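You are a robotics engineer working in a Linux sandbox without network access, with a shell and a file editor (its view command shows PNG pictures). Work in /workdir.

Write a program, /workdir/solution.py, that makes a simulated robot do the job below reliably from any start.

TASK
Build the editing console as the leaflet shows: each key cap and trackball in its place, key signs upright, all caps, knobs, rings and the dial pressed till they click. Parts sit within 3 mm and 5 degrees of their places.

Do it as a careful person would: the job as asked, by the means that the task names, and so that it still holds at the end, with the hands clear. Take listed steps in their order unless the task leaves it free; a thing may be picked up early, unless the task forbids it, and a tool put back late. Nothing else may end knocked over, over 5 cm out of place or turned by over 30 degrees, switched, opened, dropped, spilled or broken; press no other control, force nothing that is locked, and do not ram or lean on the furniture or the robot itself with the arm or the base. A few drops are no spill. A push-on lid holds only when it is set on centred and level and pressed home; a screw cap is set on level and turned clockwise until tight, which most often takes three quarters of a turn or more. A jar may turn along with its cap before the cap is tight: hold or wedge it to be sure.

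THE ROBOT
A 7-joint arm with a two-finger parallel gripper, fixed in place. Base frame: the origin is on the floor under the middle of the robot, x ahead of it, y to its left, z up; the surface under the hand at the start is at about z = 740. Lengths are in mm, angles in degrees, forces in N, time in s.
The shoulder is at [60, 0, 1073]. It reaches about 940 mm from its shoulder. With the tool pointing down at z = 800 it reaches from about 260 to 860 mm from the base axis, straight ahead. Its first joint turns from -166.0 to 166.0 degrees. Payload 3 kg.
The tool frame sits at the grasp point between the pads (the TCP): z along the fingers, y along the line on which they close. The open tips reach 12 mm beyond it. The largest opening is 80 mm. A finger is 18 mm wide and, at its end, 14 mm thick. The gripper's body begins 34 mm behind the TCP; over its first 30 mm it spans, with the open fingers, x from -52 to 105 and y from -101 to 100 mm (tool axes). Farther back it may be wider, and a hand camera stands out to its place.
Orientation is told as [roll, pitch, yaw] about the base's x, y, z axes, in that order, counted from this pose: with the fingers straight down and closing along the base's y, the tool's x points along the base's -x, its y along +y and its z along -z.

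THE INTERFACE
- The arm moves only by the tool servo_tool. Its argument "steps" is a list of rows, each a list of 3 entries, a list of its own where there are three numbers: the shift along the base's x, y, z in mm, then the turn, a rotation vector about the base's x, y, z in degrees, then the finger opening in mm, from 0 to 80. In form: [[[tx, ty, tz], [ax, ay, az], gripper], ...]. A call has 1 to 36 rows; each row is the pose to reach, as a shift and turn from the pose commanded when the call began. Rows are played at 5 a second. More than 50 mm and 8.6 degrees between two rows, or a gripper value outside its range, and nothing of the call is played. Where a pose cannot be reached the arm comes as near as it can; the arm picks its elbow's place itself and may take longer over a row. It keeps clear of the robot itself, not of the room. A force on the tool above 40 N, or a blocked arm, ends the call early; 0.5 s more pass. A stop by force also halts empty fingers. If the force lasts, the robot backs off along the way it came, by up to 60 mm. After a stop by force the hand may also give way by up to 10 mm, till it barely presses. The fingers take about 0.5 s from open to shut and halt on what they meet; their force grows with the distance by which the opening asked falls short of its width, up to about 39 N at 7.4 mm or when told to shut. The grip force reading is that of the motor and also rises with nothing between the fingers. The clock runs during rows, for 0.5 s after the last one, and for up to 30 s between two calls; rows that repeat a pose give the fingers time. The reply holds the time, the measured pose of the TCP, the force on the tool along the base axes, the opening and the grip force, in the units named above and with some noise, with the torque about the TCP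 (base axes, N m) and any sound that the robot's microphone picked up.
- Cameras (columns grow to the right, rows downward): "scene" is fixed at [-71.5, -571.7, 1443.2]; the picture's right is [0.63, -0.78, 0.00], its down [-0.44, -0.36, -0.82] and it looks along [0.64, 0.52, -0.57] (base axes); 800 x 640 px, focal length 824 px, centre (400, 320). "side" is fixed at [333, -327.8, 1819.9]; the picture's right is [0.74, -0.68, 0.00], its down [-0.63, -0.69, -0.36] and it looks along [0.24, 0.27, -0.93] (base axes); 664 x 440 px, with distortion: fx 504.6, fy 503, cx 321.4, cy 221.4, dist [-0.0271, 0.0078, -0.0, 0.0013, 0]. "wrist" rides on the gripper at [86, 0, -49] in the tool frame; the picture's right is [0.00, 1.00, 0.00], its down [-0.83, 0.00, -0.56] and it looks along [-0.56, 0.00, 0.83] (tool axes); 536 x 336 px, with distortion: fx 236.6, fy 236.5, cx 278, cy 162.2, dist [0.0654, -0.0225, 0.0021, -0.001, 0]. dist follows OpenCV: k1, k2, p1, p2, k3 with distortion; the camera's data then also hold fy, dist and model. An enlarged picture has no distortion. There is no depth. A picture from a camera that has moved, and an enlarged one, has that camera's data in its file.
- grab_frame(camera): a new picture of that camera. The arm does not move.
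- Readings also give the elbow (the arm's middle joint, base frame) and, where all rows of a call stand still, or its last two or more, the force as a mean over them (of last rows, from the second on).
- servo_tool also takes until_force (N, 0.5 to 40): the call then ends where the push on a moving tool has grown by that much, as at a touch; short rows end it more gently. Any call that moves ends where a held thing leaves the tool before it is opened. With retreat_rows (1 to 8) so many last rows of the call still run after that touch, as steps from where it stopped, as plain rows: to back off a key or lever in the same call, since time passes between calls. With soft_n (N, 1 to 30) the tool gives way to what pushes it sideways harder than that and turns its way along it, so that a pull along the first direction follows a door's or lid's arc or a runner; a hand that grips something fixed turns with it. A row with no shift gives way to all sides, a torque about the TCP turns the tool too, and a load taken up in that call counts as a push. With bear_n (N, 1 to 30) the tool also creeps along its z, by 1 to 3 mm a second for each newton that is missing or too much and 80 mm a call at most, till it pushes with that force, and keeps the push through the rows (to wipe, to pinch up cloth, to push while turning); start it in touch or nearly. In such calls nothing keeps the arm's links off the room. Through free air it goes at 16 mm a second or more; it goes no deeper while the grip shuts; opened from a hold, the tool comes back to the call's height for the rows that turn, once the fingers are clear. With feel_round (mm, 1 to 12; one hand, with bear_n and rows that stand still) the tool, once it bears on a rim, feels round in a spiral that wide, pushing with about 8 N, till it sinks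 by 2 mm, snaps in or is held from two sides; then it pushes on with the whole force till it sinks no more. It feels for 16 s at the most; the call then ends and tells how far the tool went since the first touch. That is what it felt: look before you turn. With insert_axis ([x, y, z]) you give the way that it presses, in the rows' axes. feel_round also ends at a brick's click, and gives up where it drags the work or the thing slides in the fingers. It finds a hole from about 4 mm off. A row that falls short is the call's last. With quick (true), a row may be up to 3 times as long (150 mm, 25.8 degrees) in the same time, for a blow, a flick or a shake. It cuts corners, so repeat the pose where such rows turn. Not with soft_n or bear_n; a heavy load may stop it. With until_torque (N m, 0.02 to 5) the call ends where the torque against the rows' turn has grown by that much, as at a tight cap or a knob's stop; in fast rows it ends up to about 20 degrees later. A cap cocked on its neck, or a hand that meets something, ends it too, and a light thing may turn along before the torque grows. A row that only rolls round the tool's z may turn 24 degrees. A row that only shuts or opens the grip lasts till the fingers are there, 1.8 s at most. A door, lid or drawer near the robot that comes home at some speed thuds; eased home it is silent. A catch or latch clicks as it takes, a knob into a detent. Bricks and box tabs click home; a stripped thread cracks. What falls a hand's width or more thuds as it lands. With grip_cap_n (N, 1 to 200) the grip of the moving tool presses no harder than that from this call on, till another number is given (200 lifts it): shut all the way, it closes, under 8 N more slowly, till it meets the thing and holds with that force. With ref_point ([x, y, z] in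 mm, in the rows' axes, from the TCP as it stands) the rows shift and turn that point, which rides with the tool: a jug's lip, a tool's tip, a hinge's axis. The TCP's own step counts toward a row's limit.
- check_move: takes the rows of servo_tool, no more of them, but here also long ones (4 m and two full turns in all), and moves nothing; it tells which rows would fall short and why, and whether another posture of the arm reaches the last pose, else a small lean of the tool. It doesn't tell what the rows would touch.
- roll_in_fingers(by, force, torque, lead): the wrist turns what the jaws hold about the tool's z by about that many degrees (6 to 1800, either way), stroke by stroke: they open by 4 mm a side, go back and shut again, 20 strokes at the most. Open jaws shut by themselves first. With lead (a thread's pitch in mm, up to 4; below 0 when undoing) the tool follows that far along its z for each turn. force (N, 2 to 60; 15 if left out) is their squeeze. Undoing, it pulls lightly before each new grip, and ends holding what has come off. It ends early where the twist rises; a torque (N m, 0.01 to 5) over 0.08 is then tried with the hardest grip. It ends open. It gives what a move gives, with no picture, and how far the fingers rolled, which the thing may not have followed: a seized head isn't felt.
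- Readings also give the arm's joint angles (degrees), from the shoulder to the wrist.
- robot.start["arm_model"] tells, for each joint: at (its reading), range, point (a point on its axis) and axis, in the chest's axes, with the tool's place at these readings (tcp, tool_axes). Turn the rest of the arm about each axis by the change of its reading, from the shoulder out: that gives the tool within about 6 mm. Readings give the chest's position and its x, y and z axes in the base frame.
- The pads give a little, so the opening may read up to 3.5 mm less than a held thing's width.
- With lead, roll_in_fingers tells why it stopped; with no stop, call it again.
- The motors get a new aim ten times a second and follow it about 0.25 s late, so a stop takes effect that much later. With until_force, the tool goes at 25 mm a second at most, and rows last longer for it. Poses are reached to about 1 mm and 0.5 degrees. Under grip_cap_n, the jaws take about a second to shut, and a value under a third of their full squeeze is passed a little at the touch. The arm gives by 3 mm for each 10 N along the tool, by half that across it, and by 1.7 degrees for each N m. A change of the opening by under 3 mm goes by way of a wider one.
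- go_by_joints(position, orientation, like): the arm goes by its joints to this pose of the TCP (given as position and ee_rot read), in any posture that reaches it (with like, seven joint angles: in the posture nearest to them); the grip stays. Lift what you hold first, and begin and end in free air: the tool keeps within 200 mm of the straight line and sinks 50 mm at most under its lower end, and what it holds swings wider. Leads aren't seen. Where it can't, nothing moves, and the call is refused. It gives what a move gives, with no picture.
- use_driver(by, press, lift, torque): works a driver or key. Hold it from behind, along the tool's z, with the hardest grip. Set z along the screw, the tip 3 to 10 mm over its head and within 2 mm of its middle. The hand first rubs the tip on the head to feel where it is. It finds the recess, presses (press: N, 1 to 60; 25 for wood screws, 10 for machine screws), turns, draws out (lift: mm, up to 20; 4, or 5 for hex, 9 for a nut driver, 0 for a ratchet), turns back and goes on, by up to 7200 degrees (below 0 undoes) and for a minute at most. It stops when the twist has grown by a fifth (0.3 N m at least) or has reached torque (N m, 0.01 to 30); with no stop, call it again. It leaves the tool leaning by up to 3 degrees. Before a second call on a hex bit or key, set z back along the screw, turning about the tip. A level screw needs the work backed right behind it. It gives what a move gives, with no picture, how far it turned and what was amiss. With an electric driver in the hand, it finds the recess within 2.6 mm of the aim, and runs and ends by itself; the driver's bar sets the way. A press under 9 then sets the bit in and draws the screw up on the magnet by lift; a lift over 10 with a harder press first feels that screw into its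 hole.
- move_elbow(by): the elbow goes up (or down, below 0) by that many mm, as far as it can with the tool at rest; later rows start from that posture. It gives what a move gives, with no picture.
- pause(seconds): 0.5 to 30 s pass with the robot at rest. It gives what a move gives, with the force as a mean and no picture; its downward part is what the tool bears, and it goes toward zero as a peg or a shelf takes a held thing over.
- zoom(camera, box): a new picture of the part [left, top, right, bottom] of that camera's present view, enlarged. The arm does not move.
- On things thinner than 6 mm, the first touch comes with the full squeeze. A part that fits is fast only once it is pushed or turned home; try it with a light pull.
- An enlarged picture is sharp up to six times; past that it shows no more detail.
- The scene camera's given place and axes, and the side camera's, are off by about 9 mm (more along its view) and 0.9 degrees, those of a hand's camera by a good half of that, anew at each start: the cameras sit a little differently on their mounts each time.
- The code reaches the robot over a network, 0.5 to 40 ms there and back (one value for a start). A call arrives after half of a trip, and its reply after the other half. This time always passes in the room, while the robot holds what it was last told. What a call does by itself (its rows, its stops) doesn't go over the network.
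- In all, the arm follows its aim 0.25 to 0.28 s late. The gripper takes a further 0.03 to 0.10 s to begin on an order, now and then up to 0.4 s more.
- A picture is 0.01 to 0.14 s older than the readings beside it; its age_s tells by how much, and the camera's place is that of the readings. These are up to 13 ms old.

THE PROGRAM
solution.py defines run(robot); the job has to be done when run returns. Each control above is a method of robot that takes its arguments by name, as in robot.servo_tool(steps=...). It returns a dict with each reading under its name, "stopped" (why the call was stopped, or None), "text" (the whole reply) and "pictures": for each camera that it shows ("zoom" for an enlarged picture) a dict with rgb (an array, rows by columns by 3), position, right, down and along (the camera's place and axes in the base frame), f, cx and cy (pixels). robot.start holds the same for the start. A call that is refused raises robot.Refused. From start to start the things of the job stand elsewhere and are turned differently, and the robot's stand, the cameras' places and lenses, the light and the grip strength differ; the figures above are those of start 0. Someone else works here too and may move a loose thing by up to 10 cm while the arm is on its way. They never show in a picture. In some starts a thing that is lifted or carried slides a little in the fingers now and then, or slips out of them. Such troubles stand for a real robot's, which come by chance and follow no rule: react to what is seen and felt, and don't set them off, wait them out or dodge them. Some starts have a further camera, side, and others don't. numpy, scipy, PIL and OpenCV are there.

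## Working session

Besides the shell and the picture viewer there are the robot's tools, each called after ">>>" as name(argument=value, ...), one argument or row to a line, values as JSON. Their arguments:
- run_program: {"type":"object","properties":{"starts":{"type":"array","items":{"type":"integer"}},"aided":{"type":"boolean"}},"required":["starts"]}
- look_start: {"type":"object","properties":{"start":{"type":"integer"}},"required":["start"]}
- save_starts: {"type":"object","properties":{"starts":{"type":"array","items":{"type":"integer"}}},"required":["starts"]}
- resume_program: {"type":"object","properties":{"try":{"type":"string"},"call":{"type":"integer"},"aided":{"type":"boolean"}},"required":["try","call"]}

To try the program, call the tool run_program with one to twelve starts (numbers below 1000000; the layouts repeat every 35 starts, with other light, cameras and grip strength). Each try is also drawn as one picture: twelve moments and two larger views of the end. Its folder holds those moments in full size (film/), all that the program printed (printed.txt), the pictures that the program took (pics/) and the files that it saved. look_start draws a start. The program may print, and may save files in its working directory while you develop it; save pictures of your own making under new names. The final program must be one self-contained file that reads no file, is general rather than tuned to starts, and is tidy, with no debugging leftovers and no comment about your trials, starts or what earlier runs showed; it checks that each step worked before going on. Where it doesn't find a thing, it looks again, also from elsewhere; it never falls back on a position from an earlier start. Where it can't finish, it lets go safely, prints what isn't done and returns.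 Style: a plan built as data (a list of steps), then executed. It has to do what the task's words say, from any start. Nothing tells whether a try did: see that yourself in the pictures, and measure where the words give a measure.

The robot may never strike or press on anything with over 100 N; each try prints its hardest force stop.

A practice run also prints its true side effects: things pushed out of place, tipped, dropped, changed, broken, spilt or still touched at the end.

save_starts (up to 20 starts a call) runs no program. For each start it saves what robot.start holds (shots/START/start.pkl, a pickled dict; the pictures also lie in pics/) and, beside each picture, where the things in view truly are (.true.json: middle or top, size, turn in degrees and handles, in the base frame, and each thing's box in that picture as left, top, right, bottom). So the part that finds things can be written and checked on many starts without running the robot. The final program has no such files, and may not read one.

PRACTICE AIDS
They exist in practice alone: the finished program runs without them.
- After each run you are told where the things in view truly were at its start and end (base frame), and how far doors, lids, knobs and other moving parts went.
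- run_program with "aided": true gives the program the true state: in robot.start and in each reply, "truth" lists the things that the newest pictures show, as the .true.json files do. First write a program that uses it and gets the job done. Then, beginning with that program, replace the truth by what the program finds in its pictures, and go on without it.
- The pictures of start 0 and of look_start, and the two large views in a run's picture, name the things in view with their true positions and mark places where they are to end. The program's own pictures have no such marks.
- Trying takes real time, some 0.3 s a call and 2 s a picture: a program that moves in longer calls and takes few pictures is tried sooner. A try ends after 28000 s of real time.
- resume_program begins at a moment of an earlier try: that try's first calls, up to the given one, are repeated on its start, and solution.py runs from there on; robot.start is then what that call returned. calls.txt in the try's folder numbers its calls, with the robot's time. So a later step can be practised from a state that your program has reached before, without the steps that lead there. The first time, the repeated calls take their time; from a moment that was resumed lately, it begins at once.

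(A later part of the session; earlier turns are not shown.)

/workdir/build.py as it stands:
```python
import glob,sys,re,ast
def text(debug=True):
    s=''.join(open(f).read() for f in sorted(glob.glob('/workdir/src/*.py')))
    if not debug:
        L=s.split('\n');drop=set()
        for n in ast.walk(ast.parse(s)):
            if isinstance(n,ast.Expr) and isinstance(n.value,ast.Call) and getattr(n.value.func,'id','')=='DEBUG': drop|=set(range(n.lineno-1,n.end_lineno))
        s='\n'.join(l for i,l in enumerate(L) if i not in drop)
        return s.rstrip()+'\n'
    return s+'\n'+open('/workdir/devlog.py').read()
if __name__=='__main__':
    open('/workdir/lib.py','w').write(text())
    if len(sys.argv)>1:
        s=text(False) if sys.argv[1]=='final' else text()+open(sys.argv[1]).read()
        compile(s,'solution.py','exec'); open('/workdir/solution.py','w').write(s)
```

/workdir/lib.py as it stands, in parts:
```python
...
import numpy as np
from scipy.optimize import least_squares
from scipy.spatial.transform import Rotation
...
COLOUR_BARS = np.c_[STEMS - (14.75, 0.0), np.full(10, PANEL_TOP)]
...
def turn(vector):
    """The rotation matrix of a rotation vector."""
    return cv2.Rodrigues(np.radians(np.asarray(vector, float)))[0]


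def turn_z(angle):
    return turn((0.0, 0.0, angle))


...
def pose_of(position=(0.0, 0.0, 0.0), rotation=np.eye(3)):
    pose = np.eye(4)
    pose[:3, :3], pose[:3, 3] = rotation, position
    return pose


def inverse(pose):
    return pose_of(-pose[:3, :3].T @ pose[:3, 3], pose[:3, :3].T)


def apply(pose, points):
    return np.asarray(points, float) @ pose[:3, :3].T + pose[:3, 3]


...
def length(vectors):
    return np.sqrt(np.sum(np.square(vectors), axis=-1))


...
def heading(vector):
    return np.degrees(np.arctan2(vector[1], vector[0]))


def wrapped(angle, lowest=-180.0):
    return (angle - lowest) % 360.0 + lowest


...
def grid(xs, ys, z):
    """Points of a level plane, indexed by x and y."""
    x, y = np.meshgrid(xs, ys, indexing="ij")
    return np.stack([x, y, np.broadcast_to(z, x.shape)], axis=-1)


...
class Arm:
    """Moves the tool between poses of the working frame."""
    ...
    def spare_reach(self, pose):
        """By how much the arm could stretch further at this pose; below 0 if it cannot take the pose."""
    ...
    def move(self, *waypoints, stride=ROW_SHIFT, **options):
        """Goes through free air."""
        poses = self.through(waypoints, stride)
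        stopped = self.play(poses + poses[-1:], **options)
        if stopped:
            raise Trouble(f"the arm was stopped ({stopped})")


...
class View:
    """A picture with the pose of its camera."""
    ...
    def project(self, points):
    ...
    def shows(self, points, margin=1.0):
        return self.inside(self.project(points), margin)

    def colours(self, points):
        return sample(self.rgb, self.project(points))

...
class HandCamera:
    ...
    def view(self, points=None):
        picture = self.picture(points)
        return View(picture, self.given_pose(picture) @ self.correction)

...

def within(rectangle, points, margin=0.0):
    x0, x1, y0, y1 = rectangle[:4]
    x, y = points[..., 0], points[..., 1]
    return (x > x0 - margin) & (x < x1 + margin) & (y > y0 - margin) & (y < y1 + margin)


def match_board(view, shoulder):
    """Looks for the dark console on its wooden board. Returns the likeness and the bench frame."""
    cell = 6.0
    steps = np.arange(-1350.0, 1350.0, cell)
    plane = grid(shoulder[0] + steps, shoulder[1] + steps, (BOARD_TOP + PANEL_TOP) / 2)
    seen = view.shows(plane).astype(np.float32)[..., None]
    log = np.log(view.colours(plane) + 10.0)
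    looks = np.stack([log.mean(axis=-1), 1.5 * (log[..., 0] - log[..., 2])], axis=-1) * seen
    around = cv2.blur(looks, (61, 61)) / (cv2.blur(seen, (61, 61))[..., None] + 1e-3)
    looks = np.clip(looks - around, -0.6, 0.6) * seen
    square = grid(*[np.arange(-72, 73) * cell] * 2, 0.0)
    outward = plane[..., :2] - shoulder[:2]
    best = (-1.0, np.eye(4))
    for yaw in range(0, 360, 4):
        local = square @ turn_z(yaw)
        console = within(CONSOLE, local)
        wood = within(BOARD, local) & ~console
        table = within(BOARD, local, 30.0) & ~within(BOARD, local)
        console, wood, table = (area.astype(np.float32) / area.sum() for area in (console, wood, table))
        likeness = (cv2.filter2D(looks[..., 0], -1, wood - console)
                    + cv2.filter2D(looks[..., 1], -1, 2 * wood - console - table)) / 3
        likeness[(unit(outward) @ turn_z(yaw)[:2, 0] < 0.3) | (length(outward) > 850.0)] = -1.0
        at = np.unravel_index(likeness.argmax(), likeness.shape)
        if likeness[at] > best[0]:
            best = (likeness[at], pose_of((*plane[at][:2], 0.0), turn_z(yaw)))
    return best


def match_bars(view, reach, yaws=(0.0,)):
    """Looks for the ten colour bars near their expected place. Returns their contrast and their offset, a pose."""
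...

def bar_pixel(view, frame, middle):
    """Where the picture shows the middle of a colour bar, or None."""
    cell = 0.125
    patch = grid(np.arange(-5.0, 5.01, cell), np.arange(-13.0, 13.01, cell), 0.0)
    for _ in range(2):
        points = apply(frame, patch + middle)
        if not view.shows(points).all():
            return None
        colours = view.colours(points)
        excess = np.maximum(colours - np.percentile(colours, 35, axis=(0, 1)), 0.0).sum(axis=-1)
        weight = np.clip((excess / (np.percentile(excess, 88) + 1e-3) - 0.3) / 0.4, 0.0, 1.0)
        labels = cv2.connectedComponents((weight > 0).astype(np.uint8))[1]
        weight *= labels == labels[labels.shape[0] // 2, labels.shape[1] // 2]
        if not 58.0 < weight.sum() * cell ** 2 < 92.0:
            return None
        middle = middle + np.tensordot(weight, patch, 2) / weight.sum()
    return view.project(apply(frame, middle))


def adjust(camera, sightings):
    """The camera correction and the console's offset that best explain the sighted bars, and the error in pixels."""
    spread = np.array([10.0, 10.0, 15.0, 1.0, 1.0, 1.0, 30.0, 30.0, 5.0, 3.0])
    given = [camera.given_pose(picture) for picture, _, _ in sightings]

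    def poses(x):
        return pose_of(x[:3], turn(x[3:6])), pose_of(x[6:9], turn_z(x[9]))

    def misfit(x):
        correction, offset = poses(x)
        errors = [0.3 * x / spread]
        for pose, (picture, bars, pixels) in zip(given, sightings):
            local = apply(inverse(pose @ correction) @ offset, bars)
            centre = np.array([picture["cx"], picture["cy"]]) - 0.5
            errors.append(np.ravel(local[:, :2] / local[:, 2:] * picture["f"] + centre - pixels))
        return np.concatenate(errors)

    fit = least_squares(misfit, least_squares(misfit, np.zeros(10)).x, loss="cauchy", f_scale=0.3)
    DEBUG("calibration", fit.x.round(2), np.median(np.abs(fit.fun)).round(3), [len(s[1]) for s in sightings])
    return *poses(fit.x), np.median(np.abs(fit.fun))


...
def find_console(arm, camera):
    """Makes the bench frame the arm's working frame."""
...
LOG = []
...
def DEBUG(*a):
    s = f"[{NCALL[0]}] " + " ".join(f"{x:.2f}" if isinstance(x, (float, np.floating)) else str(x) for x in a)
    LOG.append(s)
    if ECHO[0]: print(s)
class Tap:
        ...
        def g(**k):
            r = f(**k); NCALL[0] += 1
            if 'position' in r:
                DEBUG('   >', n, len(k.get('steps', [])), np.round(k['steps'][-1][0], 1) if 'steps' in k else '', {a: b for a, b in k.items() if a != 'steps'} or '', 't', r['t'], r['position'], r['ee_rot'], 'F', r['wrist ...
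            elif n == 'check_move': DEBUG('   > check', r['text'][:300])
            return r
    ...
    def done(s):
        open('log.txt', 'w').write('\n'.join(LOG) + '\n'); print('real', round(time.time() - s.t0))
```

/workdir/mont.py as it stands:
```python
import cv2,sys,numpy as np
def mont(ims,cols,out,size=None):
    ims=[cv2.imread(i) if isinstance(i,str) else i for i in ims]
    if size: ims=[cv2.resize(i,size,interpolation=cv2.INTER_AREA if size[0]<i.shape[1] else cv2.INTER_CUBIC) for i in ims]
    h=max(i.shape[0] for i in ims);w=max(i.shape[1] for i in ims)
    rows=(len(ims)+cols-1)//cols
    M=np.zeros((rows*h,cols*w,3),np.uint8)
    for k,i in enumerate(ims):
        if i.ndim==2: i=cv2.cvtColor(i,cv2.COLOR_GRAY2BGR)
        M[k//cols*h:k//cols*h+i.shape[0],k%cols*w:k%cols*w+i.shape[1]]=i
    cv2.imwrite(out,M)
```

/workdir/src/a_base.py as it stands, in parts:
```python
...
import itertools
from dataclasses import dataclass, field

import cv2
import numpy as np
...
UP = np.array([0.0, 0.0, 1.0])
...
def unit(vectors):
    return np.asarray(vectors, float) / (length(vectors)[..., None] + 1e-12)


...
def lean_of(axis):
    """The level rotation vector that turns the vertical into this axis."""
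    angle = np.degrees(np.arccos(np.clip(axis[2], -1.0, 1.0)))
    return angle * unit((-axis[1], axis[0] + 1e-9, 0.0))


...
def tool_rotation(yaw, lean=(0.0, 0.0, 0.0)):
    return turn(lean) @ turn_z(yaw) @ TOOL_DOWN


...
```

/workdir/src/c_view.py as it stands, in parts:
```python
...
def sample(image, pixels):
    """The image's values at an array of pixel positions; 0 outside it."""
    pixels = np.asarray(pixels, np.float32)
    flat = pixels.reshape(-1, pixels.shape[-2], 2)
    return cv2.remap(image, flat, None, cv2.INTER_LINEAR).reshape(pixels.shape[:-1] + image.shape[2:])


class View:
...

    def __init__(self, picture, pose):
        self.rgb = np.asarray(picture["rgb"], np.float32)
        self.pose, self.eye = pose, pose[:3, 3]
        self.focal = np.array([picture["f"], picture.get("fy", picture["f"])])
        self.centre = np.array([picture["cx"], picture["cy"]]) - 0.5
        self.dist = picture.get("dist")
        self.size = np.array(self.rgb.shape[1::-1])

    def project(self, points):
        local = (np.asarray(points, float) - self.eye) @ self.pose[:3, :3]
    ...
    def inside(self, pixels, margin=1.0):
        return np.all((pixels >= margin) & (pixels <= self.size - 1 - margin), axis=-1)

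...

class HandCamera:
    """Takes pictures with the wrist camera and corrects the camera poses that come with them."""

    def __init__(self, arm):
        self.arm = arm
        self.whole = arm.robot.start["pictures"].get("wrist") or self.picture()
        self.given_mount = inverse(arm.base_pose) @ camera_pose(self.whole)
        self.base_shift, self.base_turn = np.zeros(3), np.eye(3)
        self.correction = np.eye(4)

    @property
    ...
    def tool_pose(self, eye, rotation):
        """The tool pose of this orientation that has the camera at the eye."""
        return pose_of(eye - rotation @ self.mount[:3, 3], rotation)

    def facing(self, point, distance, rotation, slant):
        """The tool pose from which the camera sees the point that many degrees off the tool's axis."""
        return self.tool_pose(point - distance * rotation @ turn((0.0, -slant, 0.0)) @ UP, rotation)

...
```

View /workdir/v/m1.png

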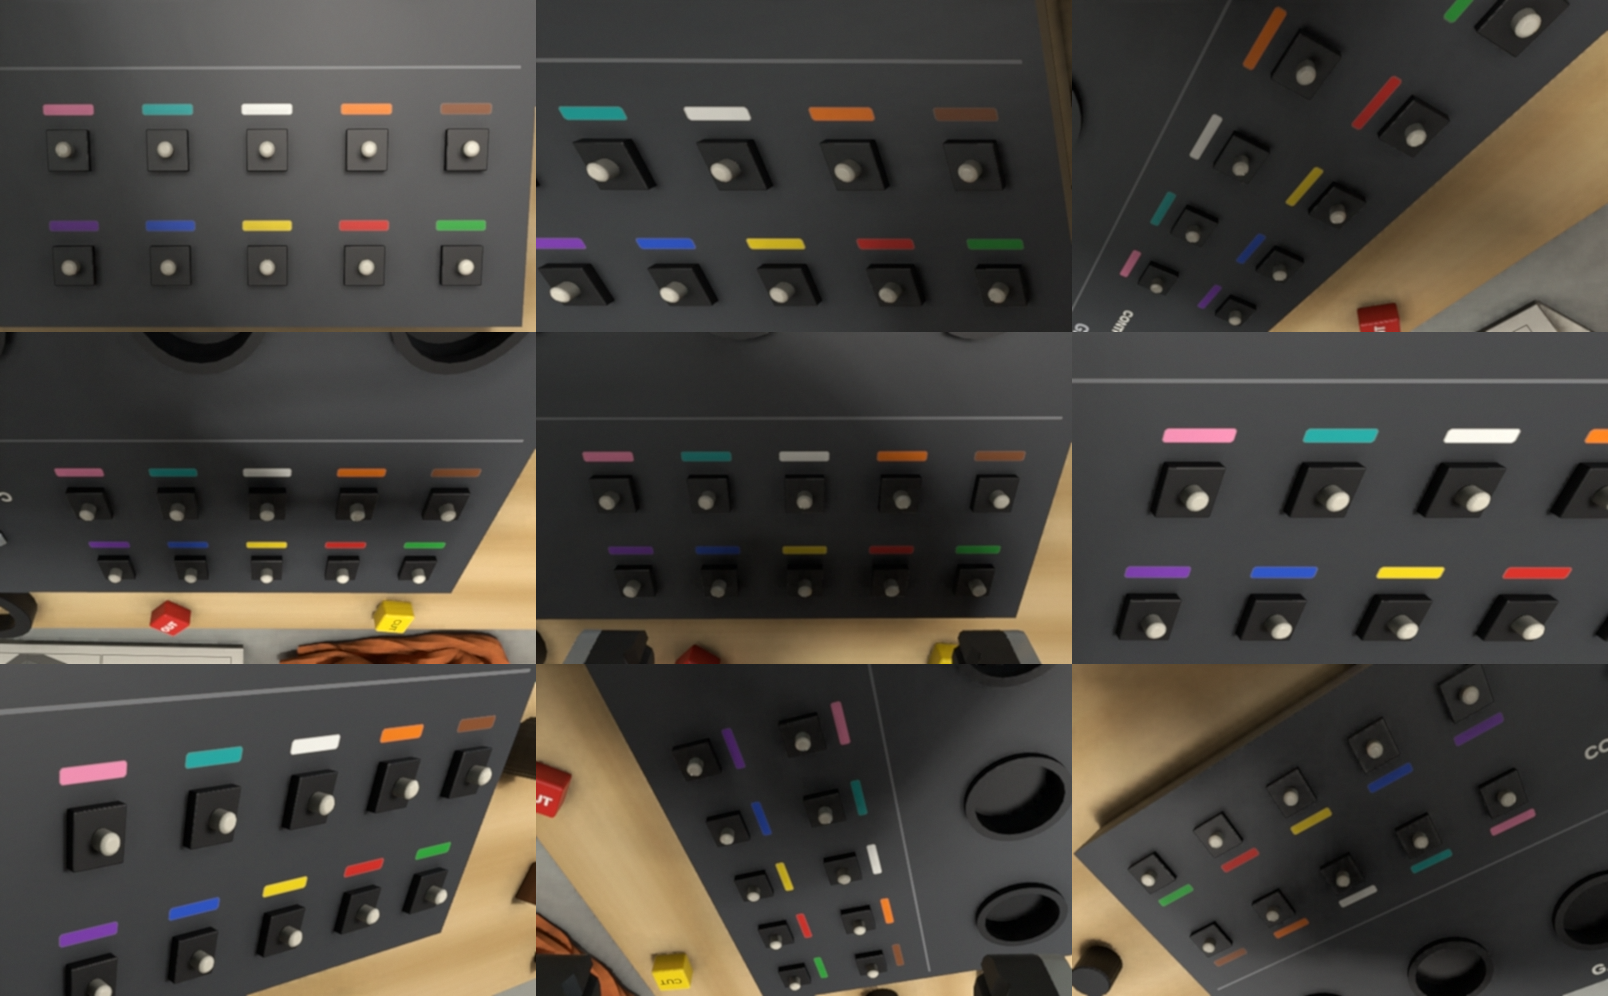

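```bash
cd /workdir; python3 - <<'E'
s=open('src/d_console.py').read()
a=s.index('def bar_pixel');b=s.index('def adjust')
s=s[:a]+'''def bar_pixel(view, frame, middle):
    """Where the picture shows the middle of a colour bar, or None."""
    for across, half, half_along in ((0, 2.0, 7.0), (1, 9.0, 0.8), (0, 2.0, 7.0)):
        steps = np.arange(-1.4, 1.41, 0.05)
        edges = []
        for side in (-half, half):
            patch = grid(side + steps, np.linspace(-half_along, half_along, 15), 0.0)
            points = apply(frame, middle + (patch[..., [1, 0, 2]] if across else patch))
            if not view.shows(points).all():
                return None
            profile = gaussian_filter1d(view.colours(points).mean(axis=1), 4.0, axis=0, order=1, mode="nearest")
            slope = length(profile)
            weight = np.maximum(slope - 0.6 * slope.max(), 0.0)
            if slope.max() < 0.4 or weight[0] > 0 or weight[-1] > 0:
                return None
            edges.append(side + weight @ steps / weight.sum())
        if abs(edges[1] - edges[0] - 2 * half) > 0.7:
            return None
        middle = middle + np.mean(edges) * np.eye(3)[across]
    return view.project(apply(frame, middle))


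'''+s[b:]
a=s.index('def within');b=s.index('def match_board')
w=s[a:b]; s=s[:a]+s[b:]
open('src/d_console.py','w').write(s)
s=open('src/a_base.py').read()
s=s.replace("from scipy.optimize","from scipy.ndimage import gaussian_filter1d\nfrom scipy.optimize")+w
open('src/a_base.py','w').write(s)
E
python3 build.py; cat > c2.py <<'E'
from lib import *
import glob
for f in sorted(glob.glob('runs/007*/calib.pkl')):
    S,rd,frame,given=pickle.load(open(f,'rb'))
    def mis(x,mode):
        out=[]
        for G,(p,bars,px) in zip(given,S):
            G=G.copy()
            if mode&1: G[:3,:3]=turn(x[10:13])@G[:3,:3]
            l=apply(inverse(G@pose_of(x[:3],turn(x[3:6])))@pose_of(x[6:9],turn_z(x[9])),bars*(1+(x[14:17]/100 if mode&4 else 0)*np.array([1,1,0])))
            out.append(l[:,:2]/l[:,2:]*p['f']*(1+(x[13]/100 if mode&2 else 0))+[p['cx']-.5,p['cy']-.5]-px)
        return out
    def fit(mode): return least_squares(lambda x:np.r_[np.concatenate(mis(x,mode)).ravel(),x*1e-3],np.zeros(17),loss='soft_l1',f_scale=.3)
    x=fit(0).x;S2=[]
    for G,(p,_,_) in zip(given,S):
        v=View(p,inverse(pose_of(x[6:9],turn_z(x[9])))@G@pose_of(x[:3],turn(x[3:6])))
        q=[(b,bar_pixel(v,np.eye(4),b)) for b in COLOUR_BARS];q=[a for a in q if a[1] is not None]
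        S2.append((p,*map(np.array,zip(*q))))
    S=S2
    print(f,[len(s[1]) for s in S])
    for mode in (0,7):
        s=fit(mode)
        r=mis(s.x,mode); print('  ',mode,s.x[:16 if mode else 10],'rms %.2f  between %.2f'%(np.concatenate(r).std(),np.std([a.mean(0) for a in r])))
    if 'start23' in f: break
E
python3 c2.py
```

```text
runs/007_start0/calib.pkl [10, 8, 8, 9, 10, 7, 9, 9, 9]
   0 [ 0.31  0.65  7.01  0.21  0.06 -0.04  0.89  1.06  0.36 -0.  ] rms 0.20  between 0.16
   7 [ 0.21  0.46  6.89  0.16  0.07 -0.01  0.71  0.94  0.28 -0.01 -0.03  0.04  0.03  0.05  0.12  0.05] rms 0.18  between 0.15
runs/007_start10/calib.pkl [8, 6, 8, 10, 7, 7, 6, 9]
   0 [ 4.41 -0.72 -1.35  0.13 -0.24  0.26 -2.54  3.55 -0.    0.03] rms 0.28  between 0.27
   7 [ 4.13 -0.8  -1.18  0.12 -0.11  0.22 -2.62  3.24 -0.11  0.02 -0.1   0.02 -0.11 -0.07  0.01 -0.06] rms 0.25  between 0.22
runs/007_start11/calib.pkl [9, 7, 9, 10, 7, 9, 8, 9]
   0 [ 9.26 -0.1  -6.9   0.28 -0.17 -0.17 -3.98  8.27 -0.04 -0.02] rms 0.22  between 0.21
   7 [ 9.37  0.13 -7.18  0.33 -0.14 -0.27 -3.62  8.32  0.19 -0.02  0.03 -0.12 -0.11  0.12  0.09  0.  ] rms 0.11  between 0.07
runs/007_start12/calib.pkl [9, 8, 8, 9, 10, 7, 7, 7, 9]
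   0 [ 1.28 -4.56 -4.32  0.45 -0.07 -0.   -6.89 -1.19  0.08  0.02] rms 0.26  between 0.24
   7 [ 1.48 -4.52 -4.13  0.46 -0.14 -0.   -6.91 -0.96  0.09  0.03  0.06  0.01  0.04 -0.09 -0.03 -0.04] rms 0.25  between 0.21
runs/007_start15/calib.pkl [9, 9, 8, 10, 9, 7, 9, 9, 9]
   0 [-3.25  0.57 -0.01 -0.27 -0.11 -0.64  3.95 -4.5  -0.02  1.05] rms 0.37  between 0.38
   7 [-3.27  0.62  0.41 -0.27 -0.14 -0.59  3.99 -4.57  0.04  1.05 -0.01 -0.02  0.05 -0.23  0.09  0.06] rms 0.32  between 0.34
runs/007_start19/calib.pkl [10, 8, 7, 10, 10, 7, 9, 8, 9]
   0 [  0.49  -2.7  -17.68  -0.02   0.04  -0.24  -7.69   0.36   0.04   0.01] rms 0.31  between 0.27
   7 [  0.51  -2.68 -17.74  -0.     0.08  -0.36  -7.58   0.51  -0.01   0.02   0.03  -0.02  -0.11   0.08   0.01  -0.08] rms 0.25  between 0.24
runs/007_start23/calib.pkl [10, 9, 7, 10, 10, 7, 10, 9, 9]
   0 [ 3.85 -3.04 -1.12 -0.59 -0.31 -0.68  0.97 -0.93 -0.36  0.99] rms 0.43  between 0.38
   7 [ 4.09 -2.61 -1.33 -0.48 -0.43 -0.62  1.19 -0.62 -0.28  1.    0.09 -0.06  0.11  0.16 -0.02 -0.07] rms 0.38  between 0.35
```

```bash
cd /workdir; cat > src/e_shapes.py <<'E'
# ---------------------------------------------------------------- shapes

def circle(angles):
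    return np.stack([np.cos(angles), np.sin(angles), np.zeros_like(angles)], axis=-1)


def box_distance(excess):
    return length(np.maximum(excess, 0.0)) + np.minimum(excess.max(axis=-1), 0.0)


class Block:
    """A box with rounded edges."""

    INNER_EDGE = 0.35

    def __init__(self, size, rounding):
        self.half, self.rounding = np.array(size, float) / 2, rounding
        self.height, self.radius = size[2], length(self.half[:2]) - 0.4 * rounding
        axes = np.eye(3)
        self.edges = np.array([(axes[k], a * axes[k - 1], b * axes[k - 2])
                               for k in range(3) for a in (-1, 1) for b in (-1, 1)]).transpose(1, 0, 2)
        points = np.array(list(itertools.product(np.linspace(-1, 1, 5), repeat=3)))
        self.skin = points[np.abs(points).max(axis=1) == 1] * self.half

    def distance(self, points):
        return box_distance(np.abs(points) - self.half + self.rounding) - self.rounding

    def outline(self, eye, density):
        """Points on the edges seen from the eye, the edges' directions there, and how distinct each should be."""
        along, first, second = self.edges
        core = self.half - self.rounding
        middles = (first + second) * core
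        sight = (eye - middles) * (1 - along)
        faces = sum((sight * normal).sum(axis=1) > self.rounding for normal in (first, second))
        grazing = unit(np.cross(along, sight))
        grazing *= np.sign((grazing * (first + second)).sum(axis=1, keepdims=True))
        middles = middles + self.rounding * np.where(faces[:, None] == 1, grazing, unit(first + second))
        count = 4 * density
        points = middles[:, None] + np.linspace(-0.88, 0.88, count)[:, None] * (along * core)[:, None]
        weights = np.where(faces == 1, 1.0, self.INNER_EDGE)
        seen = faces > 0
        return points[seen].reshape(-1, 3), np.repeat(along[seen], count, axis=0), np.repeat(weights[seen], count)


class Drum:
    """A cylinder; with a bore, a ring."""

    INNER_EDGE = 0.5

    def __init__(self, diameter, height, bore=0.0, bevel=0.0):
        self.radius, self.height, self.bore, self.bevel = diameter / 2, height, bore / 2, bevel
        spokes = circle(np.linspace(0, 2 * np.pi, 24, endpoint=False))
        rims = [(self.radius, z) for z in (-0.5, -0.25, 0.0, 0.25, 0.5)]
        rims += [(max(self.bore, self.radius / 2), z) for z in (-0.5, 0.5)]
        self.skin = np.concatenate([r * spokes + z * height * UP for r, z in rims])

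    def distance(self, points):
        radial = length(points[..., :2])
        outside = np.maximum(radial - self.radius, self.bore - radial) if self.bore else radial - self.radius
        return box_distance(np.stack([outside, np.abs(points[..., 2]) - self.height / 2], axis=-1))

    def outline(self, eye, density):
        end = np.copysign(self.height / 2, eye[2]) * UP
        end_seen = abs(eye[2]) > self.height / 2
        bearing = np.arctan2(eye[1], eye[0])
        spokes = circle(bearing + (np.arange(24 * density) + 0.5) * np.pi / (12 * density))
        around = np.cross(UP, spokes)
        near = spokes @ eye > self.radius

        def rim(centre):
            inset = self.bevel / 2 if centre[2] > 0 else 0.0
            return centre - inset * UP + (self.radius - inset) * spokes

        pieces = [(rim(end), around, np.where(near & end_seen, self.INNER_EDGE, 1.0)),
                  (rim(-end)[near], around[near], np.ones(near.sum()))]
        if self.bore and end_seen:
            pieces.append((end + self.bore * spokes, around, np.ones(len(spokes))))
        if length(eye[:2]) > self.radius + 0.2 * abs(eye[2]):
            heights = np.linspace(-0.7, 0.7, 3 * density)[:, None] * end
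            for spoke in circle(bearing + np.array([-1, 1]) * np.arccos(self.radius / length(eye[:2]))):
                pieces.append((self.radius * spoke + heights, np.tile(UP, (len(heights), 1)), np.ones(len(heights))))
        return tuple(map(np.concatenate, zip(*pieces)))


class Ball:
    def __init__(self, diameter):
        self.radius, self.height = diameter / 2, diameter
        self.skin = self.radius * unit(Block((2, 2, 2), 0.0).skin)

    def distance(self, points):
        return length(points) - self.radius

    def outline(self, eye, density):
        axis = unit(eye)
        spokes = circle(np.arange(32 * density) * np.pi / (16 * density)) @ turn(lean_of(axis)).T
        ratio = self.radius / length(eye)
        points = self.radius * (ratio * axis + np.sqrt(max(1 - ratio ** 2, 0.0)) * spokes)
        return points, np.cross(axis, spokes), np.ones(len(points))


CAP = Block((20.0, 20.0, 13.0), 1.2)
KNOB = Drum(22.0, 18.0, bevel=1.0)
DIAL = Drum(34.0, 26.0, bevel=1.0)
BALL_RING = Drum(54.0, 15.0, bore=31.0)
SHUTTLE_RING = Drum(56.0, 16.0, bore=37.0)
BALL = Ball(34.0)


E
cat > src/f_fit.py <<'E'
# ---------------------------------------------------------------- fitting shapes to pictures

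def seen_outline(shape, pose, view, density):
    """The outline's points that the view shows, with their pixels, their normals in the picture and their weights."""
    points, directions, weights = shape.outline(apply(inverse(pose), view.eye), density)
    placed = apply(pose, points)
    pixels = view.project(placed)
    along = unit(view.project(placed + 0.1 * directions @ pose[:3, :3].T) - pixels)
    seen = view.inside(pixels, 2.0) & ~view.hides(placed)
    return points[seen], pixels[seen], along[seen, ::-1] * (1.0, -1.0), weights[seen]


def nearest_edges(view, pixels, normals, reach):
    """How far along each normal the clearest edge of that direction lies, and how clear it is (0 to 1)."""
    steps = np.linspace(-reach, reach, 2 * int(np.clip(2 * reach, 4, 24)) + 1)
    xx, xy, yy = np.moveaxis(sample(view.edge_tensor, pixels[:, None] + steps[:, None] * normals[:, None]), -1, 0)
    nx, ny = normals[:, :1], normals[:, 1:]
    across = xx * nx * nx + 2 * xy * nx * ny + yy * ny * ny
    along = np.maximum(xx + yy - across, 0.0)
    strength = np.sqrt(np.maximum(across, 0.0))
    clarity = across / (across + 5 * along + view.edge_floor)
    peaks = np.zeros_like(strength, bool)
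    peaks[:, 1:-1] = (strength[:, 1:-1] >= strength[:, :-2]) & (strength[:, 1:-1] > strength[:, 2:])
    best = np.clip((peaks * clarity * np.sqrt(strength) * np.exp(-(steps / reach) ** 2)).argmax(axis=1),
                   1, len(steps) - 2)
    rows = np.arange(len(pixels))
    before, at, after = (strength[rows, best + k] for k in (-1, 0, 1))
    fraction = np.clip(0.5 * (after - before) / np.maximum(2 * at - before - after, 1e-9), -0.5, 0.5)
    return steps[best] + fraction * (steps[1] - steps[0]), (clarity * peaks)[rows, best]


def refine(shape, pose, views, reaches=(3.0, 2.0, 1.5, 1.0, 0.7, 0.5), freedom=(1, 1, 1, 1, 1, 1)):
    """Moves the shape until its outline lies on the edges in the views. Freedom: three shifts, three turns."""
    free = np.flatnonzero(freedom)
    for reach in reaches:
        matrix, vector = 0.02 * np.eye(len(free)), np.zeros(len(free))
        for view in views:
            points, pixels, normals, weights = seen_outline(shape, pose, view, 3)
            if len(points) == 0:
                continue
            scale = view.scale(pose[:3, 3])
            offsets, clarity = nearest_edges(view, pixels, normals, max(reach * scale, 1.5))
            arms = points @ pose[:3, :3].T
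            moved = view.project((arms + pose[:3, 3])[:, None] + 0.01 * np.eye(3)) - pixels[:, None]
            by_shift = np.einsum("nkp,np->nk", moved, normals) / (0.01 * scale)
            slopes = np.c_[by_shift, np.cross(arms, by_shift) / shape.radius][:, free]
            errors = offsets / scale
            weights = weights * clarity * min(scale, 6.0) / (1 + (errors / (0.5 * reach)) ** 2)
            matrix += slopes.T @ (slopes * weights[:, None])
            vector += slopes.T @ (errors * weights)
        step = np.zeros(6)
        step[free] = np.linalg.solve(matrix + 0.002 * np.trace(matrix) * np.eye(len(free)), vector)
        pose = pose_of(pose[:3, 3] + step[:3], turn(np.degrees(step[3:] / shape.radius)) @ pose[:3, :3])
    return pose


def support(shape, pose, view):
    """The share of the outline that lies on edges in the view."""
    points, pixels, normals, weights = seen_outline(shape, pose, view, 3)
    if len(points) < 20:
        return 0.0
    tolerance = 0.7 + 0.35 * view.scale(pose[:3, 3])
    offsets, clarity = nearest_edges(view, pixels, normals, 1.6 * tolerance)
    return float(np.average(clarity * np.exp(-0.5 * (offsets / tolerance) ** 2), weights=weights))


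E
python3 - <<'E'
s=open('/workdir/src/c_view.py').read()
s=s.replace("def __init__(self, picture, pose):","def __init__(self, picture, pose, screens=()):")
s=s.replace("""        self.size = np.array(self.rgb.shape[1::-1])
""","""        self.size = np.array(self.rgb.shape[1::-1])
        self.screens = screens
""")
s=s.replace('''

class HandCamera''','''
    def hides(self, points):
        """Which of the points lie behind one of the screens, boxes given by their pose and half size."""
        hidden = np.zeros(points.shape[:-1], bool)
        for pose, half in self.screens:
            eye = apply(inverse(pose), self.eye)
            rays = (points - self.eye) @ pose[:3, :3] + 1e-9
            low, high = (-half - eye) / rays, (half - eye) / rays
            enter, leave = np.minimum(low, high).max(axis=-1), np.maximum(low, high).min(axis=-1)
            hidden |= (enter < leave) & (enter > 0.0) & (enter < 1.0)
        return hidden

    @cached_property
    def edge_tensor(self):
        """The products xx, xy and yy of the picture's gradients, summed over brightness and colour."""
        red, green, blue = cv2.split(cv2.GaussianBlur(self.rgb, (0, 0), 0.8))
        level = cv2.GaussianBlur(self.rgb.mean(axis=-1), (0, 0), 4.0) + 25.0
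        tensor = 0.0
        for channel in ((red + green + blue) / 3, 0.8 * (red - green), 0.8 * ((red + green) / 2 - blue)):
            x, y = (cv2.Scharr(channel, cv2.CV_32F, *order) / (32 * level) for order in ((1, 0), (0, 1)))
            tensor = tensor + np.dstack([x * x, x * y, y * y])
        return tensor

    @cached_property
    def edge_floor(self):
        """The squared gradient below which there is only grain or shading."""
        return 3.0 * np.percentile(self.edge_tensor[::3, ::3, ::2].sum(axis=-1), 35) + 0.006 ** 2


class HandCamera''')
open('/workdir/src/c_view.py','w').write(s)
s=open('/workdir/src/a_base.py').read()
s=s.replace("from dataclasses import dataclass, field\n","from dataclasses import dataclass, field\nfrom functools import cached_property\n")
open('/workdir/src/a_base.py','w').write(s)
E
cat > t_meas.py <<'E'
def pack(v): return dict(rgb=v.rgb.astype(np.uint8),f=v.focal[0],fy=v.focal[1],cx=v.centre[0]+.5,cy=v.centre[1]+.5,dist=v.dist,pose=v.pose)
def run(robot):
    robot=Tap(robot); out={}
    try:
        arm=Arm(robot); cam=HandCamera(arm); find_console(arm,cam)
        out['frame']=arm.frame; out['mount']=cam.mount
        T={t['name']:apply(inverse(arm.frame),t['centre']) for t in robot.start['truth']}
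        for n,P in (('knob',[453,282,749]),('dial',[735,-375,753]),('bring',[772,32,757])): T[n]=apply(inverse(arm.frame),P)
        cube=np.array(list(itertools.product((-1,1),repeat=3)))
        for n,P in T.items():
            if 'trackball' in n and 'white' not in n: continue
            views=[(0,(0,8,0),14)] if 'cap' in n and n.split()[0] not in('red','white','pink') else [(0,(0,8,0),14),(-50,(0,0,0),42),(50,(0,0,0),42)]
            if 'purple' in n: views=[(-90,(0,0,0),38)]
            for yaw,lean,sl in views:
                p=cam.facing(P,190 if 'purple' not in n else 300,tool_rotation(yaw,lean),sl)
                if arm.spare_reach(p)<0: p=cam.facing(P,190,tool_rotation(0,(0,-8,0)),25)
                arm.move(p); out.setdefault(n,[P]).append(pack(cam.view(P+cube*(14 if 'cap' in n or n=='knob' else 28))))
        for eye,yaw,lean in [((-50,-150,300),0,(0,-20,0)),((-50,100,300),0,(0,-20,0)),((-50,350,300),0,(0,-20,0)),((50,150,330),60,(0,0,0)),((-150,250,220),70,(20,0,0)),((60,250,220),90,(20,0,0)),((50,480,380),-40,(0,0,0)),((100,330,360),0,(0,0,0)),((100,150,360),0,(0,0,0)),((-50,520,380),0,(0,10,0))]:
            p=cam.tool_pose(np.array(eye,float),tool_rotation(yaw,lean)); DEBUG(eye,arm.spare_reach(p))
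            arm.move(p); out.setdefault('env',[]).append(pack(cam.view()))
    finally:
        pickle.dump(out,open('meas.pkl','wb')); robot.done()
E
python3 build.py t_meas.py
```

```text
(no output)
```

>>> run_program(
  starts=[0],
  aided=true,
)

```text
start 0: the program crashed; ended at 286 s after 216 calls; force stops 0; side effects: none; picture: runs/008_start0/film.png
truly, at the start (base frame, mm): black trackball middle [674.0, -368.0, 757.0], turned 80.0 degrees; grey trackball middle [439.0, -234.0, 757.0], turned 13.0 degrees; white trackball middle [672.0, -279.0, 766.0], turned -29.0 degrees; green key cap middle [605.0, 306.0, 755.0], turned 106.0 degrees; red key cap middle [414.0, 336.0, 746.0], turned 108.0 degrees; yellow key cap middle [667.0, 225.0, 755.0], turned 65.0 degrees; blue key cap middle [632.0, 352.0, 755.0], turned 99.0 degrees; purple key cap middle [540.0, 392.0, 750.0], turned -173.0 degrees; brown key cap middle [738.0, 190.0, 755.0], turned 82.0 degrees; orange key cap middle [758.0, 349.0, 755.0], turned 165.0 degrees; white key cap middle [420.0, 116.0, 746.0], turned 67.0 degrees; teal key cap middle [767.0, 97.0, 755.0], turned 152.0 degrees; pink key cap middle [610.0, 228.0, 755.0], turned -44.0 degrees; silver ball ring middle [591.0, -350.0, 753.0], turned 96.0 degrees; silver ball ring middle [747.0, -281.0, 756.0], turned 139.0 degrees; silver ball ring middle [770.0, -175.0, 756.0], turned -21.0 degrees
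truly, at the end (base frame, mm): black trackball middle [674.0, -368.0, 757.0], turned 80.0 degrees; grey trackball middle [439.0, -234.0, 757.0], turned 13.0 degrees; white trackball middle [672.0, -279.0, 766.0], turned -29.0 degrees; green key cap middle [605.0, 306.0, 755.0], turned 106.0 degrees; red key cap middle [414.0, 336.0, 746.0], turned 108.0 degrees; yellow key cap middle [667.0, 225.0, 755.0], turned 65.0 degrees; blue key cap middle [632.0, 352.0, 755.0], turned 99.0 degrees; purple key cap middle [540.0, 392.0, 750.0], turned -173.0 degrees; brown key cap middle [738.0, 190.0, 755.0], turned 82.0 degrees; orange key cap middle [758.0, 349.0, 755.0], turned 165.0 degrees; white key cap middle [420.0, 116.0, 746.0], turned 67.0 degrees; teal key cap middle [767.0, 97.0, 755.0], turned 152.0 degrees; pink key cap middle [610.0, 228.0, 755.0], turned -44.0 degrees; silver ball ring middle [591.0, -350.0, 753.0], turned 96.0 degrees; silver ball ring middle [747.0, -281.0, 756.0], turned 139.0 degrees; silver ball ring middle [770.0, -175.0, 756.0], turned -21.0 degrees
real 286
Traceback (most recent call last):
  File "solution.py", line 701, in run
    arm=Arm(robot); cam=HandCamera(arm); find_console(arm,cam)
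                                         ~~~~~~~~~~~~^^^^^^^^^
  File "solution.py", line 496, in find_console
    raise Trouble("the console was not found")
<run_path>.Trouble: the console was not found
```

```bash
cd /workdir; grep -v '   >' runs/008_start0/log.txt | head -12; python3 -c "
from lib import *
import glob
for f in sorted(glob.glob('runs/007*/calib.pkl'))[:3]:
    S,rd,frame,given=pickle.load(open(f,'rb'))
    class C: given_pose=lambda s,p:[g for g,q in zip(given,S) if q[0] is p][0]
    c,o,_=adjust(C(),S)
    print([match_bars(View(s[0],inverse(o)@g@c),16.)[1][:2,3] for s,g in zip(S,given)])
"
```

```text
[0] board 0.46 [611.8  24. ] 0.00
[2] bars 0.87 [ 2. -5.] 0.00
[20] board 0.42 [605.8  24. ] 0.00
[22] bars 0.87 [ 8.  -4.5] 0.00
[40] board 0.39 [605.8  12. ] 0.00
[42] bars 0.87 [8.5 7.5] 0.00
[63] board 0.42 [605.8  18. ] 0.00
[65] bars 0.87 [8.  1.5] 0.00
[83] board 0.37 [605.8  12. ] 0.00
[85] bars 0.87 [8.  7.5] 0.00
[106] board 0.42 [605.8  18. ] 0.00
[108] bars 0.87 [8. 1.] 0.00
[array([0. , 0.5]), array([0. , 0.5]), array([ 0.5, -1. ]), array([0., 0.]), array([0. , 0.5]), array([0., 0.]), array([0., 0.]), array([0. , 0.5]), array([0., 0.])]
[array([0. , 0.5]), array([0. , 0.5]), array([0.5, 0.5]), array([0., 0.]), array([0. , 0.5]), array([0., 0.]), array([0., 0.]), array([-0.5,  0. ])]
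[array([0.5, 1.5]), array([0., 0.]), array([0. , 0.5]), array([0., 0.]), array([0., 0.]), array([0., 0.]), array([0., 0.]), array([0., 0.])]
```

```bash
cd /workdir; python3 -c "
from lib import *
import glob
for f in sorted(glob.glob('runs/007*/calib.pkl'))[:1]:
    S,rd,frame,given=pickle.load(open(f,'rb'))
    for s,g in zip(S,given):
        v=View(s[0],g); c,sl=match_bars(v,16.); print(c,sl[:2,3],[bar_pixel(v,sl,b) is not None for b in COLOUR_BARS])
"; grep -n "import" solution.py; sed -n 1,12p runs/008_start0/log.txt | cut -c1-200
```

```text
0.7636148 [0.  0.5] [False, False, False, False, False, False, False, False, False, False]
0.76855165 [-0.5 -3.5] [False, False, False, False, False, False, False, False, False, False]
0.71058667 [0.5 3. ] [False, False, False, False, False, False, False, False, False, False]
0.85923225 [-0.5  0.5] [False, True, False, False, False, False, False, False, False, False]
0.7075852 [2. 1.] [False, False, False, False, False, False, False, False, False, False]
0.6484244 [1.  5.5] [False, False, False, False, False, False, False, False, False, False]
0.8448926 [-0.5  4. ] [False, False, False, False, False, False, False, False, False, False]
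0.83457154 [2.  3.5] [False, True, False, False, False, False, True, False, False, False]
0.78815186 [2. 1.] [False, False, False, False, False, False, False, False, False, False]
7:import itertools
8:from dataclasses import dataclass, field
9:from functools import cached_property
11:import cv2
12:import numpy as np
13:from scipy.ndimage import gaussian_filter1d
14:from scipy.optimize import least_squares
15:from scipy.spatial.transform import Rotation
674:import pickle, time
[0] board 0.46 [611.8  24. ] 0.00
[1]    > servo_tool 6 [156.5 -97.2  18.2]  t 7.10 [606.3, 87.1, 1044.4] [0.0, 0.1, 0.0] F [-1.0, -0.1, -0.3] w 80.40 0.00  
[2] bars 0.87 [ 2. -5.] 0.00
[3]    > servo_tool 5 [ 104.3   -4.1 -114.4]  t 9.20 [708.4, 83.9, 929.2] [0.1, 25.0, 0.2] F [0.2, 0.6, -0.3] w 80.40 0.00  
[5]    > servo_tool 5 [-49.3 146.1 -17.7]  t 10.90 [660.3, 230.8, 911.8] [0.1, 0.0, -0.3] F [0.9, 0.7, -0.9] w 80.40 0.00  
[7]    > servo_tool 10 [ -39.5 -150.6    8.9]  t 13.50 [620.4, 80.3, 921.1] [-8.9, -18.2, -63.5] F [-1.1, -0.1, 0.2] w 80.40 0.00  
[9]    > servo_tool 10 [-19.3   2.7 -19.1]  t 16.10 [601.4, 82.0, 902.6] [-0.2, -22.3, 0.1] F [0.2, -0.4, -0.1] w 80.40 0.10  
[11]    > servo_tool 5 [ 40.1   1.  -52.5]  t 17.70 [641.0, 82.4, 849.1] [0.2, 8.4, -0.2] F [0.3, -0.3, -0.2] w 80.40 0.00  
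[13]    > servo_tool 5 [ -11.9 -172.4   62.4]  t 19.40 [627.8, -88.6, 911.9] [0.1, -0.1, 0.1] F [0.4, -0.2, 0.5] w 80.40 0.10  
[15]    > servo_tool 5 [ 41.3  41.3 -44.3]  t 21.00 [671.0, -47.6, 867.4] [27.9, -0.1, 0.2] F [0.5, -0.3, 0.6] w 80.40 0.00  
[17]    > servo_tool 11 [-36.1  49.3  24.1]  t 23.80 [634.5, 1.8, 891.8] [-0.2, 0.0, 74.9] F [-0.2, -0.6, 0.2] w 80.40 0.10  
[19]    > servo_tool 11 [14.9 79.  14.7]  t 26.60 [649.0, 80.0, 906.5] [0.0, -0.1, 149.9] F [0.3, 0.3, -0.1] w 80.40 0.10  
```

```bash
cd /workdir; python3 - <<'E'
s=open('src/d_console.py').read()
s=s.replace('''    for across, half, half_along in ((0, 2.0, 7.0), (1, 9.0, 0.8), (0, 2.0, 7.0)):
        steps = np.arange(-1.4, 1.41, 0.05)''','''    for across, half, half_along, reach in ((1, 9.1, 0.6, 6.5), (0, 2.0, 7.0, 1.8), (1, 9.1, 0.8, 1.4)):
        steps = np.arange(-reach, reach, 0.05)''').replace("2 * half) > 0.7:","2 * half) > 0.4 + 0.15 * half:")
open('src/d_console.py','w').write(s)
E
python3 build.py t_meas.py; python3 -c "
from lib import *
import glob
for f in sorted(glob.glob('runs/007*/calib.pkl')):
    S,rd,frame,given=pickle.load(open(f,'rb'))
    class C: given_pose=lambda s,p:[g for g,q in zip(given,S) if q[0] is p][0]
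    cor=off=np.eye(4);sg=[];n=[]
    for s,g in zip(S,given):
        v=View(s[0],inverse(off)@g@cor); c,sl=match_bars(v,16.); q=[(b,bar_pixel(v,sl,b)) for b in COLOUR_BARS];q=[a for a in q if a[1] is not None];n.append(len(q))
        if len(q)>=4: sg.append((s[0],*map(np.array,zip(*q)))); cor,off,e=adjust(C(),sg)
    print(n,LOG[-1][16:100])
"
```

```text
[10, 8, 7, 10, 10, 7, 10, 10, 10] [ 0.3   0.62  7.03  0.2   0.06 -0.04  0.91  1.07  0.34 -0.  ] 0.10 [10, 8, 7, 10, 10
[8, 7, 10, 10, 7, 10, 10, 10] [ 4.4  -0.67 -1.34  0.15 -0.24  0.25 -2.54  3.55 -0.01  0.03] 0.14 [8, 7, 10, 10, 7,
[8, 7, 10, 10, 6, 10, 10, 10] [ 9.22 -0.1  -6.84  0.29 -0.16 -0.16 -3.98  8.29 -0.09 -0.02] 0.14 [8, 7, 10, 10, 6,
[10, 8, 7, 10, 10, 7, 10, 10, 10] [ 1.28 -4.63 -4.3   0.44 -0.07 -0.   -6.89 -1.19  0.05  0.02] 0.14 [10, 8, 7, 10, 10
[10, 8, 7, 10, 10, 7, 10, 10, 10] [-3.19  0.6  -0.02 -0.27 -0.11 -0.68  4.03 -4.5   0.01  1.09] 0.10 [10, 8, 7, 10, 10
[5, 8, 7, 10, 10, 7, 10, 10, 10] [  0.45  -2.73 -17.6   -0.02   0.04  -0.25  -7.66   0.35  -0.04   0.01] 0.14 [5, 8, 
[10, 8, 7, 10, 10, 6, 10, 10, 10] [ 3.93 -2.9  -1.23 -0.57 -0.34 -0.62  0.97 -0.93 -0.21  0.95] 0.16 [10, 8, 7, 10, 10
[8, 7, 10, 10, 6, 10, 10, 10] [ 4.98  0.57  1.94 -0.32 -0.09  0.07  3.55  3.24  0.1   0.02] 0.12 [8, 7, 10, 10, 6,
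[8, 8, 10, 10, 7, 10, 10, 10] [-2.88 -6.32 -9.68  0.06  0.    0.1  -9.31 -1.94 -0.11  0.03] 0.19 [8, 8, 10, 10, 7,
[10, 8, 7, 10, 10, 7, 10, 10, 10] [-0.85  1.42 -3.09 -0.29  0.39 -0.02  3.35  2.3  -0.39 -0.03] 0.11 [10, 8, 7, 10, 10
[8, 8, 10, 10, 7, 10, 10, 10] [-3.39 -0.5   1.06  0.46 -0.83 -0.46 -2.63 -8.78  0.39 -0.04] 0.14 [8, 8, 10, 10, 7,
[5, 7, 10, 10, 7, 10, 10, 10] [-2.51 -5.19  9.32 -0.01 -0.36  0.46 -2.92 -3.35 -0.24  0.01] 0.12 [5, 7, 10, 10, 7,
```

>>> run_program(
  starts=[0],
  aided=true,
)

```text
start 0: the program ran to its end; ended at 136 s after 102 calls; force stops 0; side effects: none; picture: runs/009_start0/film.png
truly, at the start (base frame, mm): black trackball middle [674.0, -368.0, 757.0], turned 80.0 degrees; grey trackball middle [439.0, -234.0, 757.0], turned 13.0 degrees; white trackball middle [672.0, -279.0, 766.0], turned -29.0 degrees; green key cap middle [605.0, 306.0, 755.0], turned 106.0 degrees; red key cap middle [414.0, 336.0, 746.0], turned 108.0 degrees; yellow key cap middle [667.0, 225.0, 755.0], turned 65.0 degrees; blue key cap middle [632.0, 352.0, 755.0], turned 99.0 degrees; purple key cap middle [540.0, 392.0, 750.0], turned -173.0 degrees; brown key cap middle [738.0, 190.0, 755.0], turned 82.0 degrees; orange key cap middle [758.0, 349.0, 755.0], turned 165.0 degrees; white key cap middle [420.0, 116.0, 746.0], turned 67.0 degrees; teal key cap middle [767.0, 97.0, 755.0], turned 152.0 degrees; pink key cap middle [610.0, 228.0, 755.0], turned -44.0 degrees; silver ball ring middle [591.0, -350.0, 753.0], turned 96.0 degrees; silver ball ring middle [747.0, -281.0, 756.0], turned 139.0 degrees; silver ball ring middle [770.0, -175.0, 756.0], turned -21.0 degrees
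truly, at the end (base frame, mm): black trackball middle [674.0, -368.0, 757.0], turned 80.0 degrees; grey trackball middle [439.0, -234.0, 757.0], turned 13.0 degrees; white trackball middle [672.0, -279.0, 766.0], turned -29.0 degrees; green key cap middle [605.0, 306.0, 755.0], turned 106.0 degrees; red key cap middle [414.0, 336.0, 746.0], turned 108.0 degrees; yellow key cap middle [667.0, 225.0, 755.0], turned 65.0 degrees; blue key cap middle [632.0, 352.0, 755.0], turned 99.0 degrees; purple key cap middle [540.0, 392.0, 750.0], turned -173.0 degrees; brown key cap middle [738.0, 190.0, 755.0], turned 82.0 degrees; orange key cap middle [758.0, 349.0, 755.0], turned 165.0 degrees; white key cap middle [420.0, 116.0, 746.0], turned 67.0 degrees; teal key cap middle [767.0, 97.0, 755.0], turned 152.0 degrees; pink key cap middle [610.0, 228.0, 755.0], turned -44.0 degrees; silver ball ring middle [591.0, -350.0, 753.0], turned 96.0 degrees; silver ball ring middle [747.0, -281.0, 756.0], turned 139.0 degrees; silver ball ring middle [770.0, -175.0, 756.0], turned -21.0 degrees
real 137
```

```bash
cd /workdir; cat > dv.py <<'E'
from lib import *
import lib,glob,json
from mont import mont
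def V(p): return View(p,p['pose'],getattr(lib,'SCREENS',()))
def draw(view,items,zoom=1,crop=None):
    im=cv2.resize(view.rgb.astype(np.uint8)[...,::-1],None,fx=zoom,fy=zoom,interpolation=cv2.INTER_CUBIC)
    for it in items:
        sh,pose=it[:2]
        for u,v in seen_outline(sh,pose,view,2)[1]: cv2.circle(im,(int(round((u+.5)*zoom-.5)),int(round((v+.5)*zoom-.5))),1,(0,255,0),-1)
        if len(it)>2:
            u,v=(view.project(pose[:3,3])*zoom).clip(-999,9999).astype(int); cv2.putText(im,it[2],(u+12,v-12),0,.45,(0,255,255),1)
    if crop is not None:
        P,h=crop; u,v=view.project(P)*zoom; h=int(h*view.scale(P)*zoom); im=cv2.resize(cv2.getRectSubPix(im,(2*h,2*h),(float(u),float(v))),(250,250),interpolation=cv2.INTER_AREA)
    return im
def truth(s,frame):
    th={}
    for f in glob.glob(f'shots/{s%35}/pics/*.true.json'):
        for t in json.load(open(f))['things']: th[(t['name'],tuple(t['centre']))]=t
    return [(t['name'],apply(inverse(frame),t['centre']),wrapped(t['yaw']-heading(frame[:,0])),t['tilt']) for t in th.values()]
E
cat > m2.py <<'E'
from dv import *
from scipy.optimize import minimize
d=pickle.load(open('runs/009_start0/meas.pkl','rb'))
T={t[0]:t for t in truth(0,d['frame'])}
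ims=[]
def sharp(sh,pose,vs):
    o=[]
    for v in vs:
        p,px,n,w=seen_outline(sh,pose,v,4); of,c=nearest_edges(v,px,n,v.scale(pose[:3,3])*1.2); e=of/v.scale(pose[:3,3])
        o.append(np.average(c/(1+(e/.3)**2),weights=w))
    return np.mean(o)
for n,mk,x0 in [('red key cap',lambda x:Block((x[0],x[0],x[1]),x[2]),[20,13,1.2]),('white key cap',lambda x:Block((x[0],x[0],x[1]),x[2]),[20,13,1.2]),('pink key cap',lambda x:Block((x[0],x[0],x[1]),x[2]),[20,13,1.2]),('knob',lambda x:Drum(x[0],x[1],bevel=x[2]),[22,18,1]),('dial',lambda x:Drum(x[0],x[1],bevel=x[2]),[33,26,1]),('bring',lambda x:Drum(*x),[56,16,37]),('silver ball ring',lambda x:Drum(*x),[54,15,31]),('white trackball',lambda x:Ball(*x),[34])]:
    vs=[V(p) for p in d[n][1:]]; best=None
    for dx in itertools.product((-6,0,6),(-6,0,6),(0,)):
        pose=refine(mk(x0),pose_of(d[n][0]+dx,turn_z(T[n][2] if n in T else 0)),vs,(6,6,4,4,3,2,1.5,1),(1,1,1,0,0,1)); s=sharp(mk(x0),pose,vs)
        if best is None or s>best[0]: best=(s,pose)
    pose=best[1]
    def f(x): return -sharp(mk(x),refine(mk(x),pose,vs,(1.5,1,.7),(1,1,1,0,0,1)),vs)
    x0=np.array(x0,float);s=minimize(f,x0,method='Nelder-Mead',options=dict(initial_simplex=np.vstack([x0,x0-np.eye(len(x0))*.7]),xatol=.02,fatol=1e-3))
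    pose=refine(mk(s.x),pose,vs); print(n,s.x,round(-s.fun,2),pose[:3,3],d[n][0],lean_of(pose[:3,2]),np.array([support(mk(s.x),pose,v) for v in vs]))
    ims+=[draw(v,[(mk(s.x),pose)],1,(pose[:3,3],mk(s.x).radius*1.5)) for v in vs]
mont(ims,6,'v/m1.png')
mont([p['rgb'][::-1,::-1,::-1] for p in d['env']],3,'v/m2.png')
E
python3 m2.py
```

```text
red key cap [19.98 13.01  1.84] 0.84 [-201.17  315.66    6.7 ] [-201.43  315.79    5.44] [-0.67 -0.43  0.  ] [0.89 0.9  0.92]
white key cap [20.03 13.05  1.75] 0.87 [-194.85   95.24    6.66] [-195.29   95.8     5.44] [-0.46 -0.42  0.  ] [0.97 0.92 0.91]
pink key cap [19.91 13.12  1.48] 0.81 [ -5.22 207.95  15.29] [ -5.36 207.92  14.44] [0.28 0.21 0.  ] [0.88 0.9  0.91]
knob [22.93 17.79  0.11] 0.65 [-159.71  261.28    9.17] [-162.4   261.82    8.44] [0.54 0.21 0.  ] [0.74 0.77 0.82]
dial [35.96 24.01  0.25] 0.48 [ 118.67 -398.8     9.03] [ 120.02 -395.01   12.44] [-0.11 -0.49  0.  ] [0.67 0.54 0.64]
bring [57.51 13.85 38.39] 0.63 [157.95   9.16  16.08] [156.76  12.02  16.44] [-0.05  0.41  0.  ] [0.85 0.83 0.83]
silver ball ring [55.87 15.15 32.99] 0.83 [ 154.95 -194.7    16.75] [ 154.89 -194.98   15.44] [-0.06 -0.07  0.  ] [0.92 0.91 0.91]
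white trackball [33.96] 0.79 [  57.28 -298.75   25.88] [  56.95 -299.05   25.44] [-0.01  0.    0.  ] [0.95 0.9  0.8 ]
```

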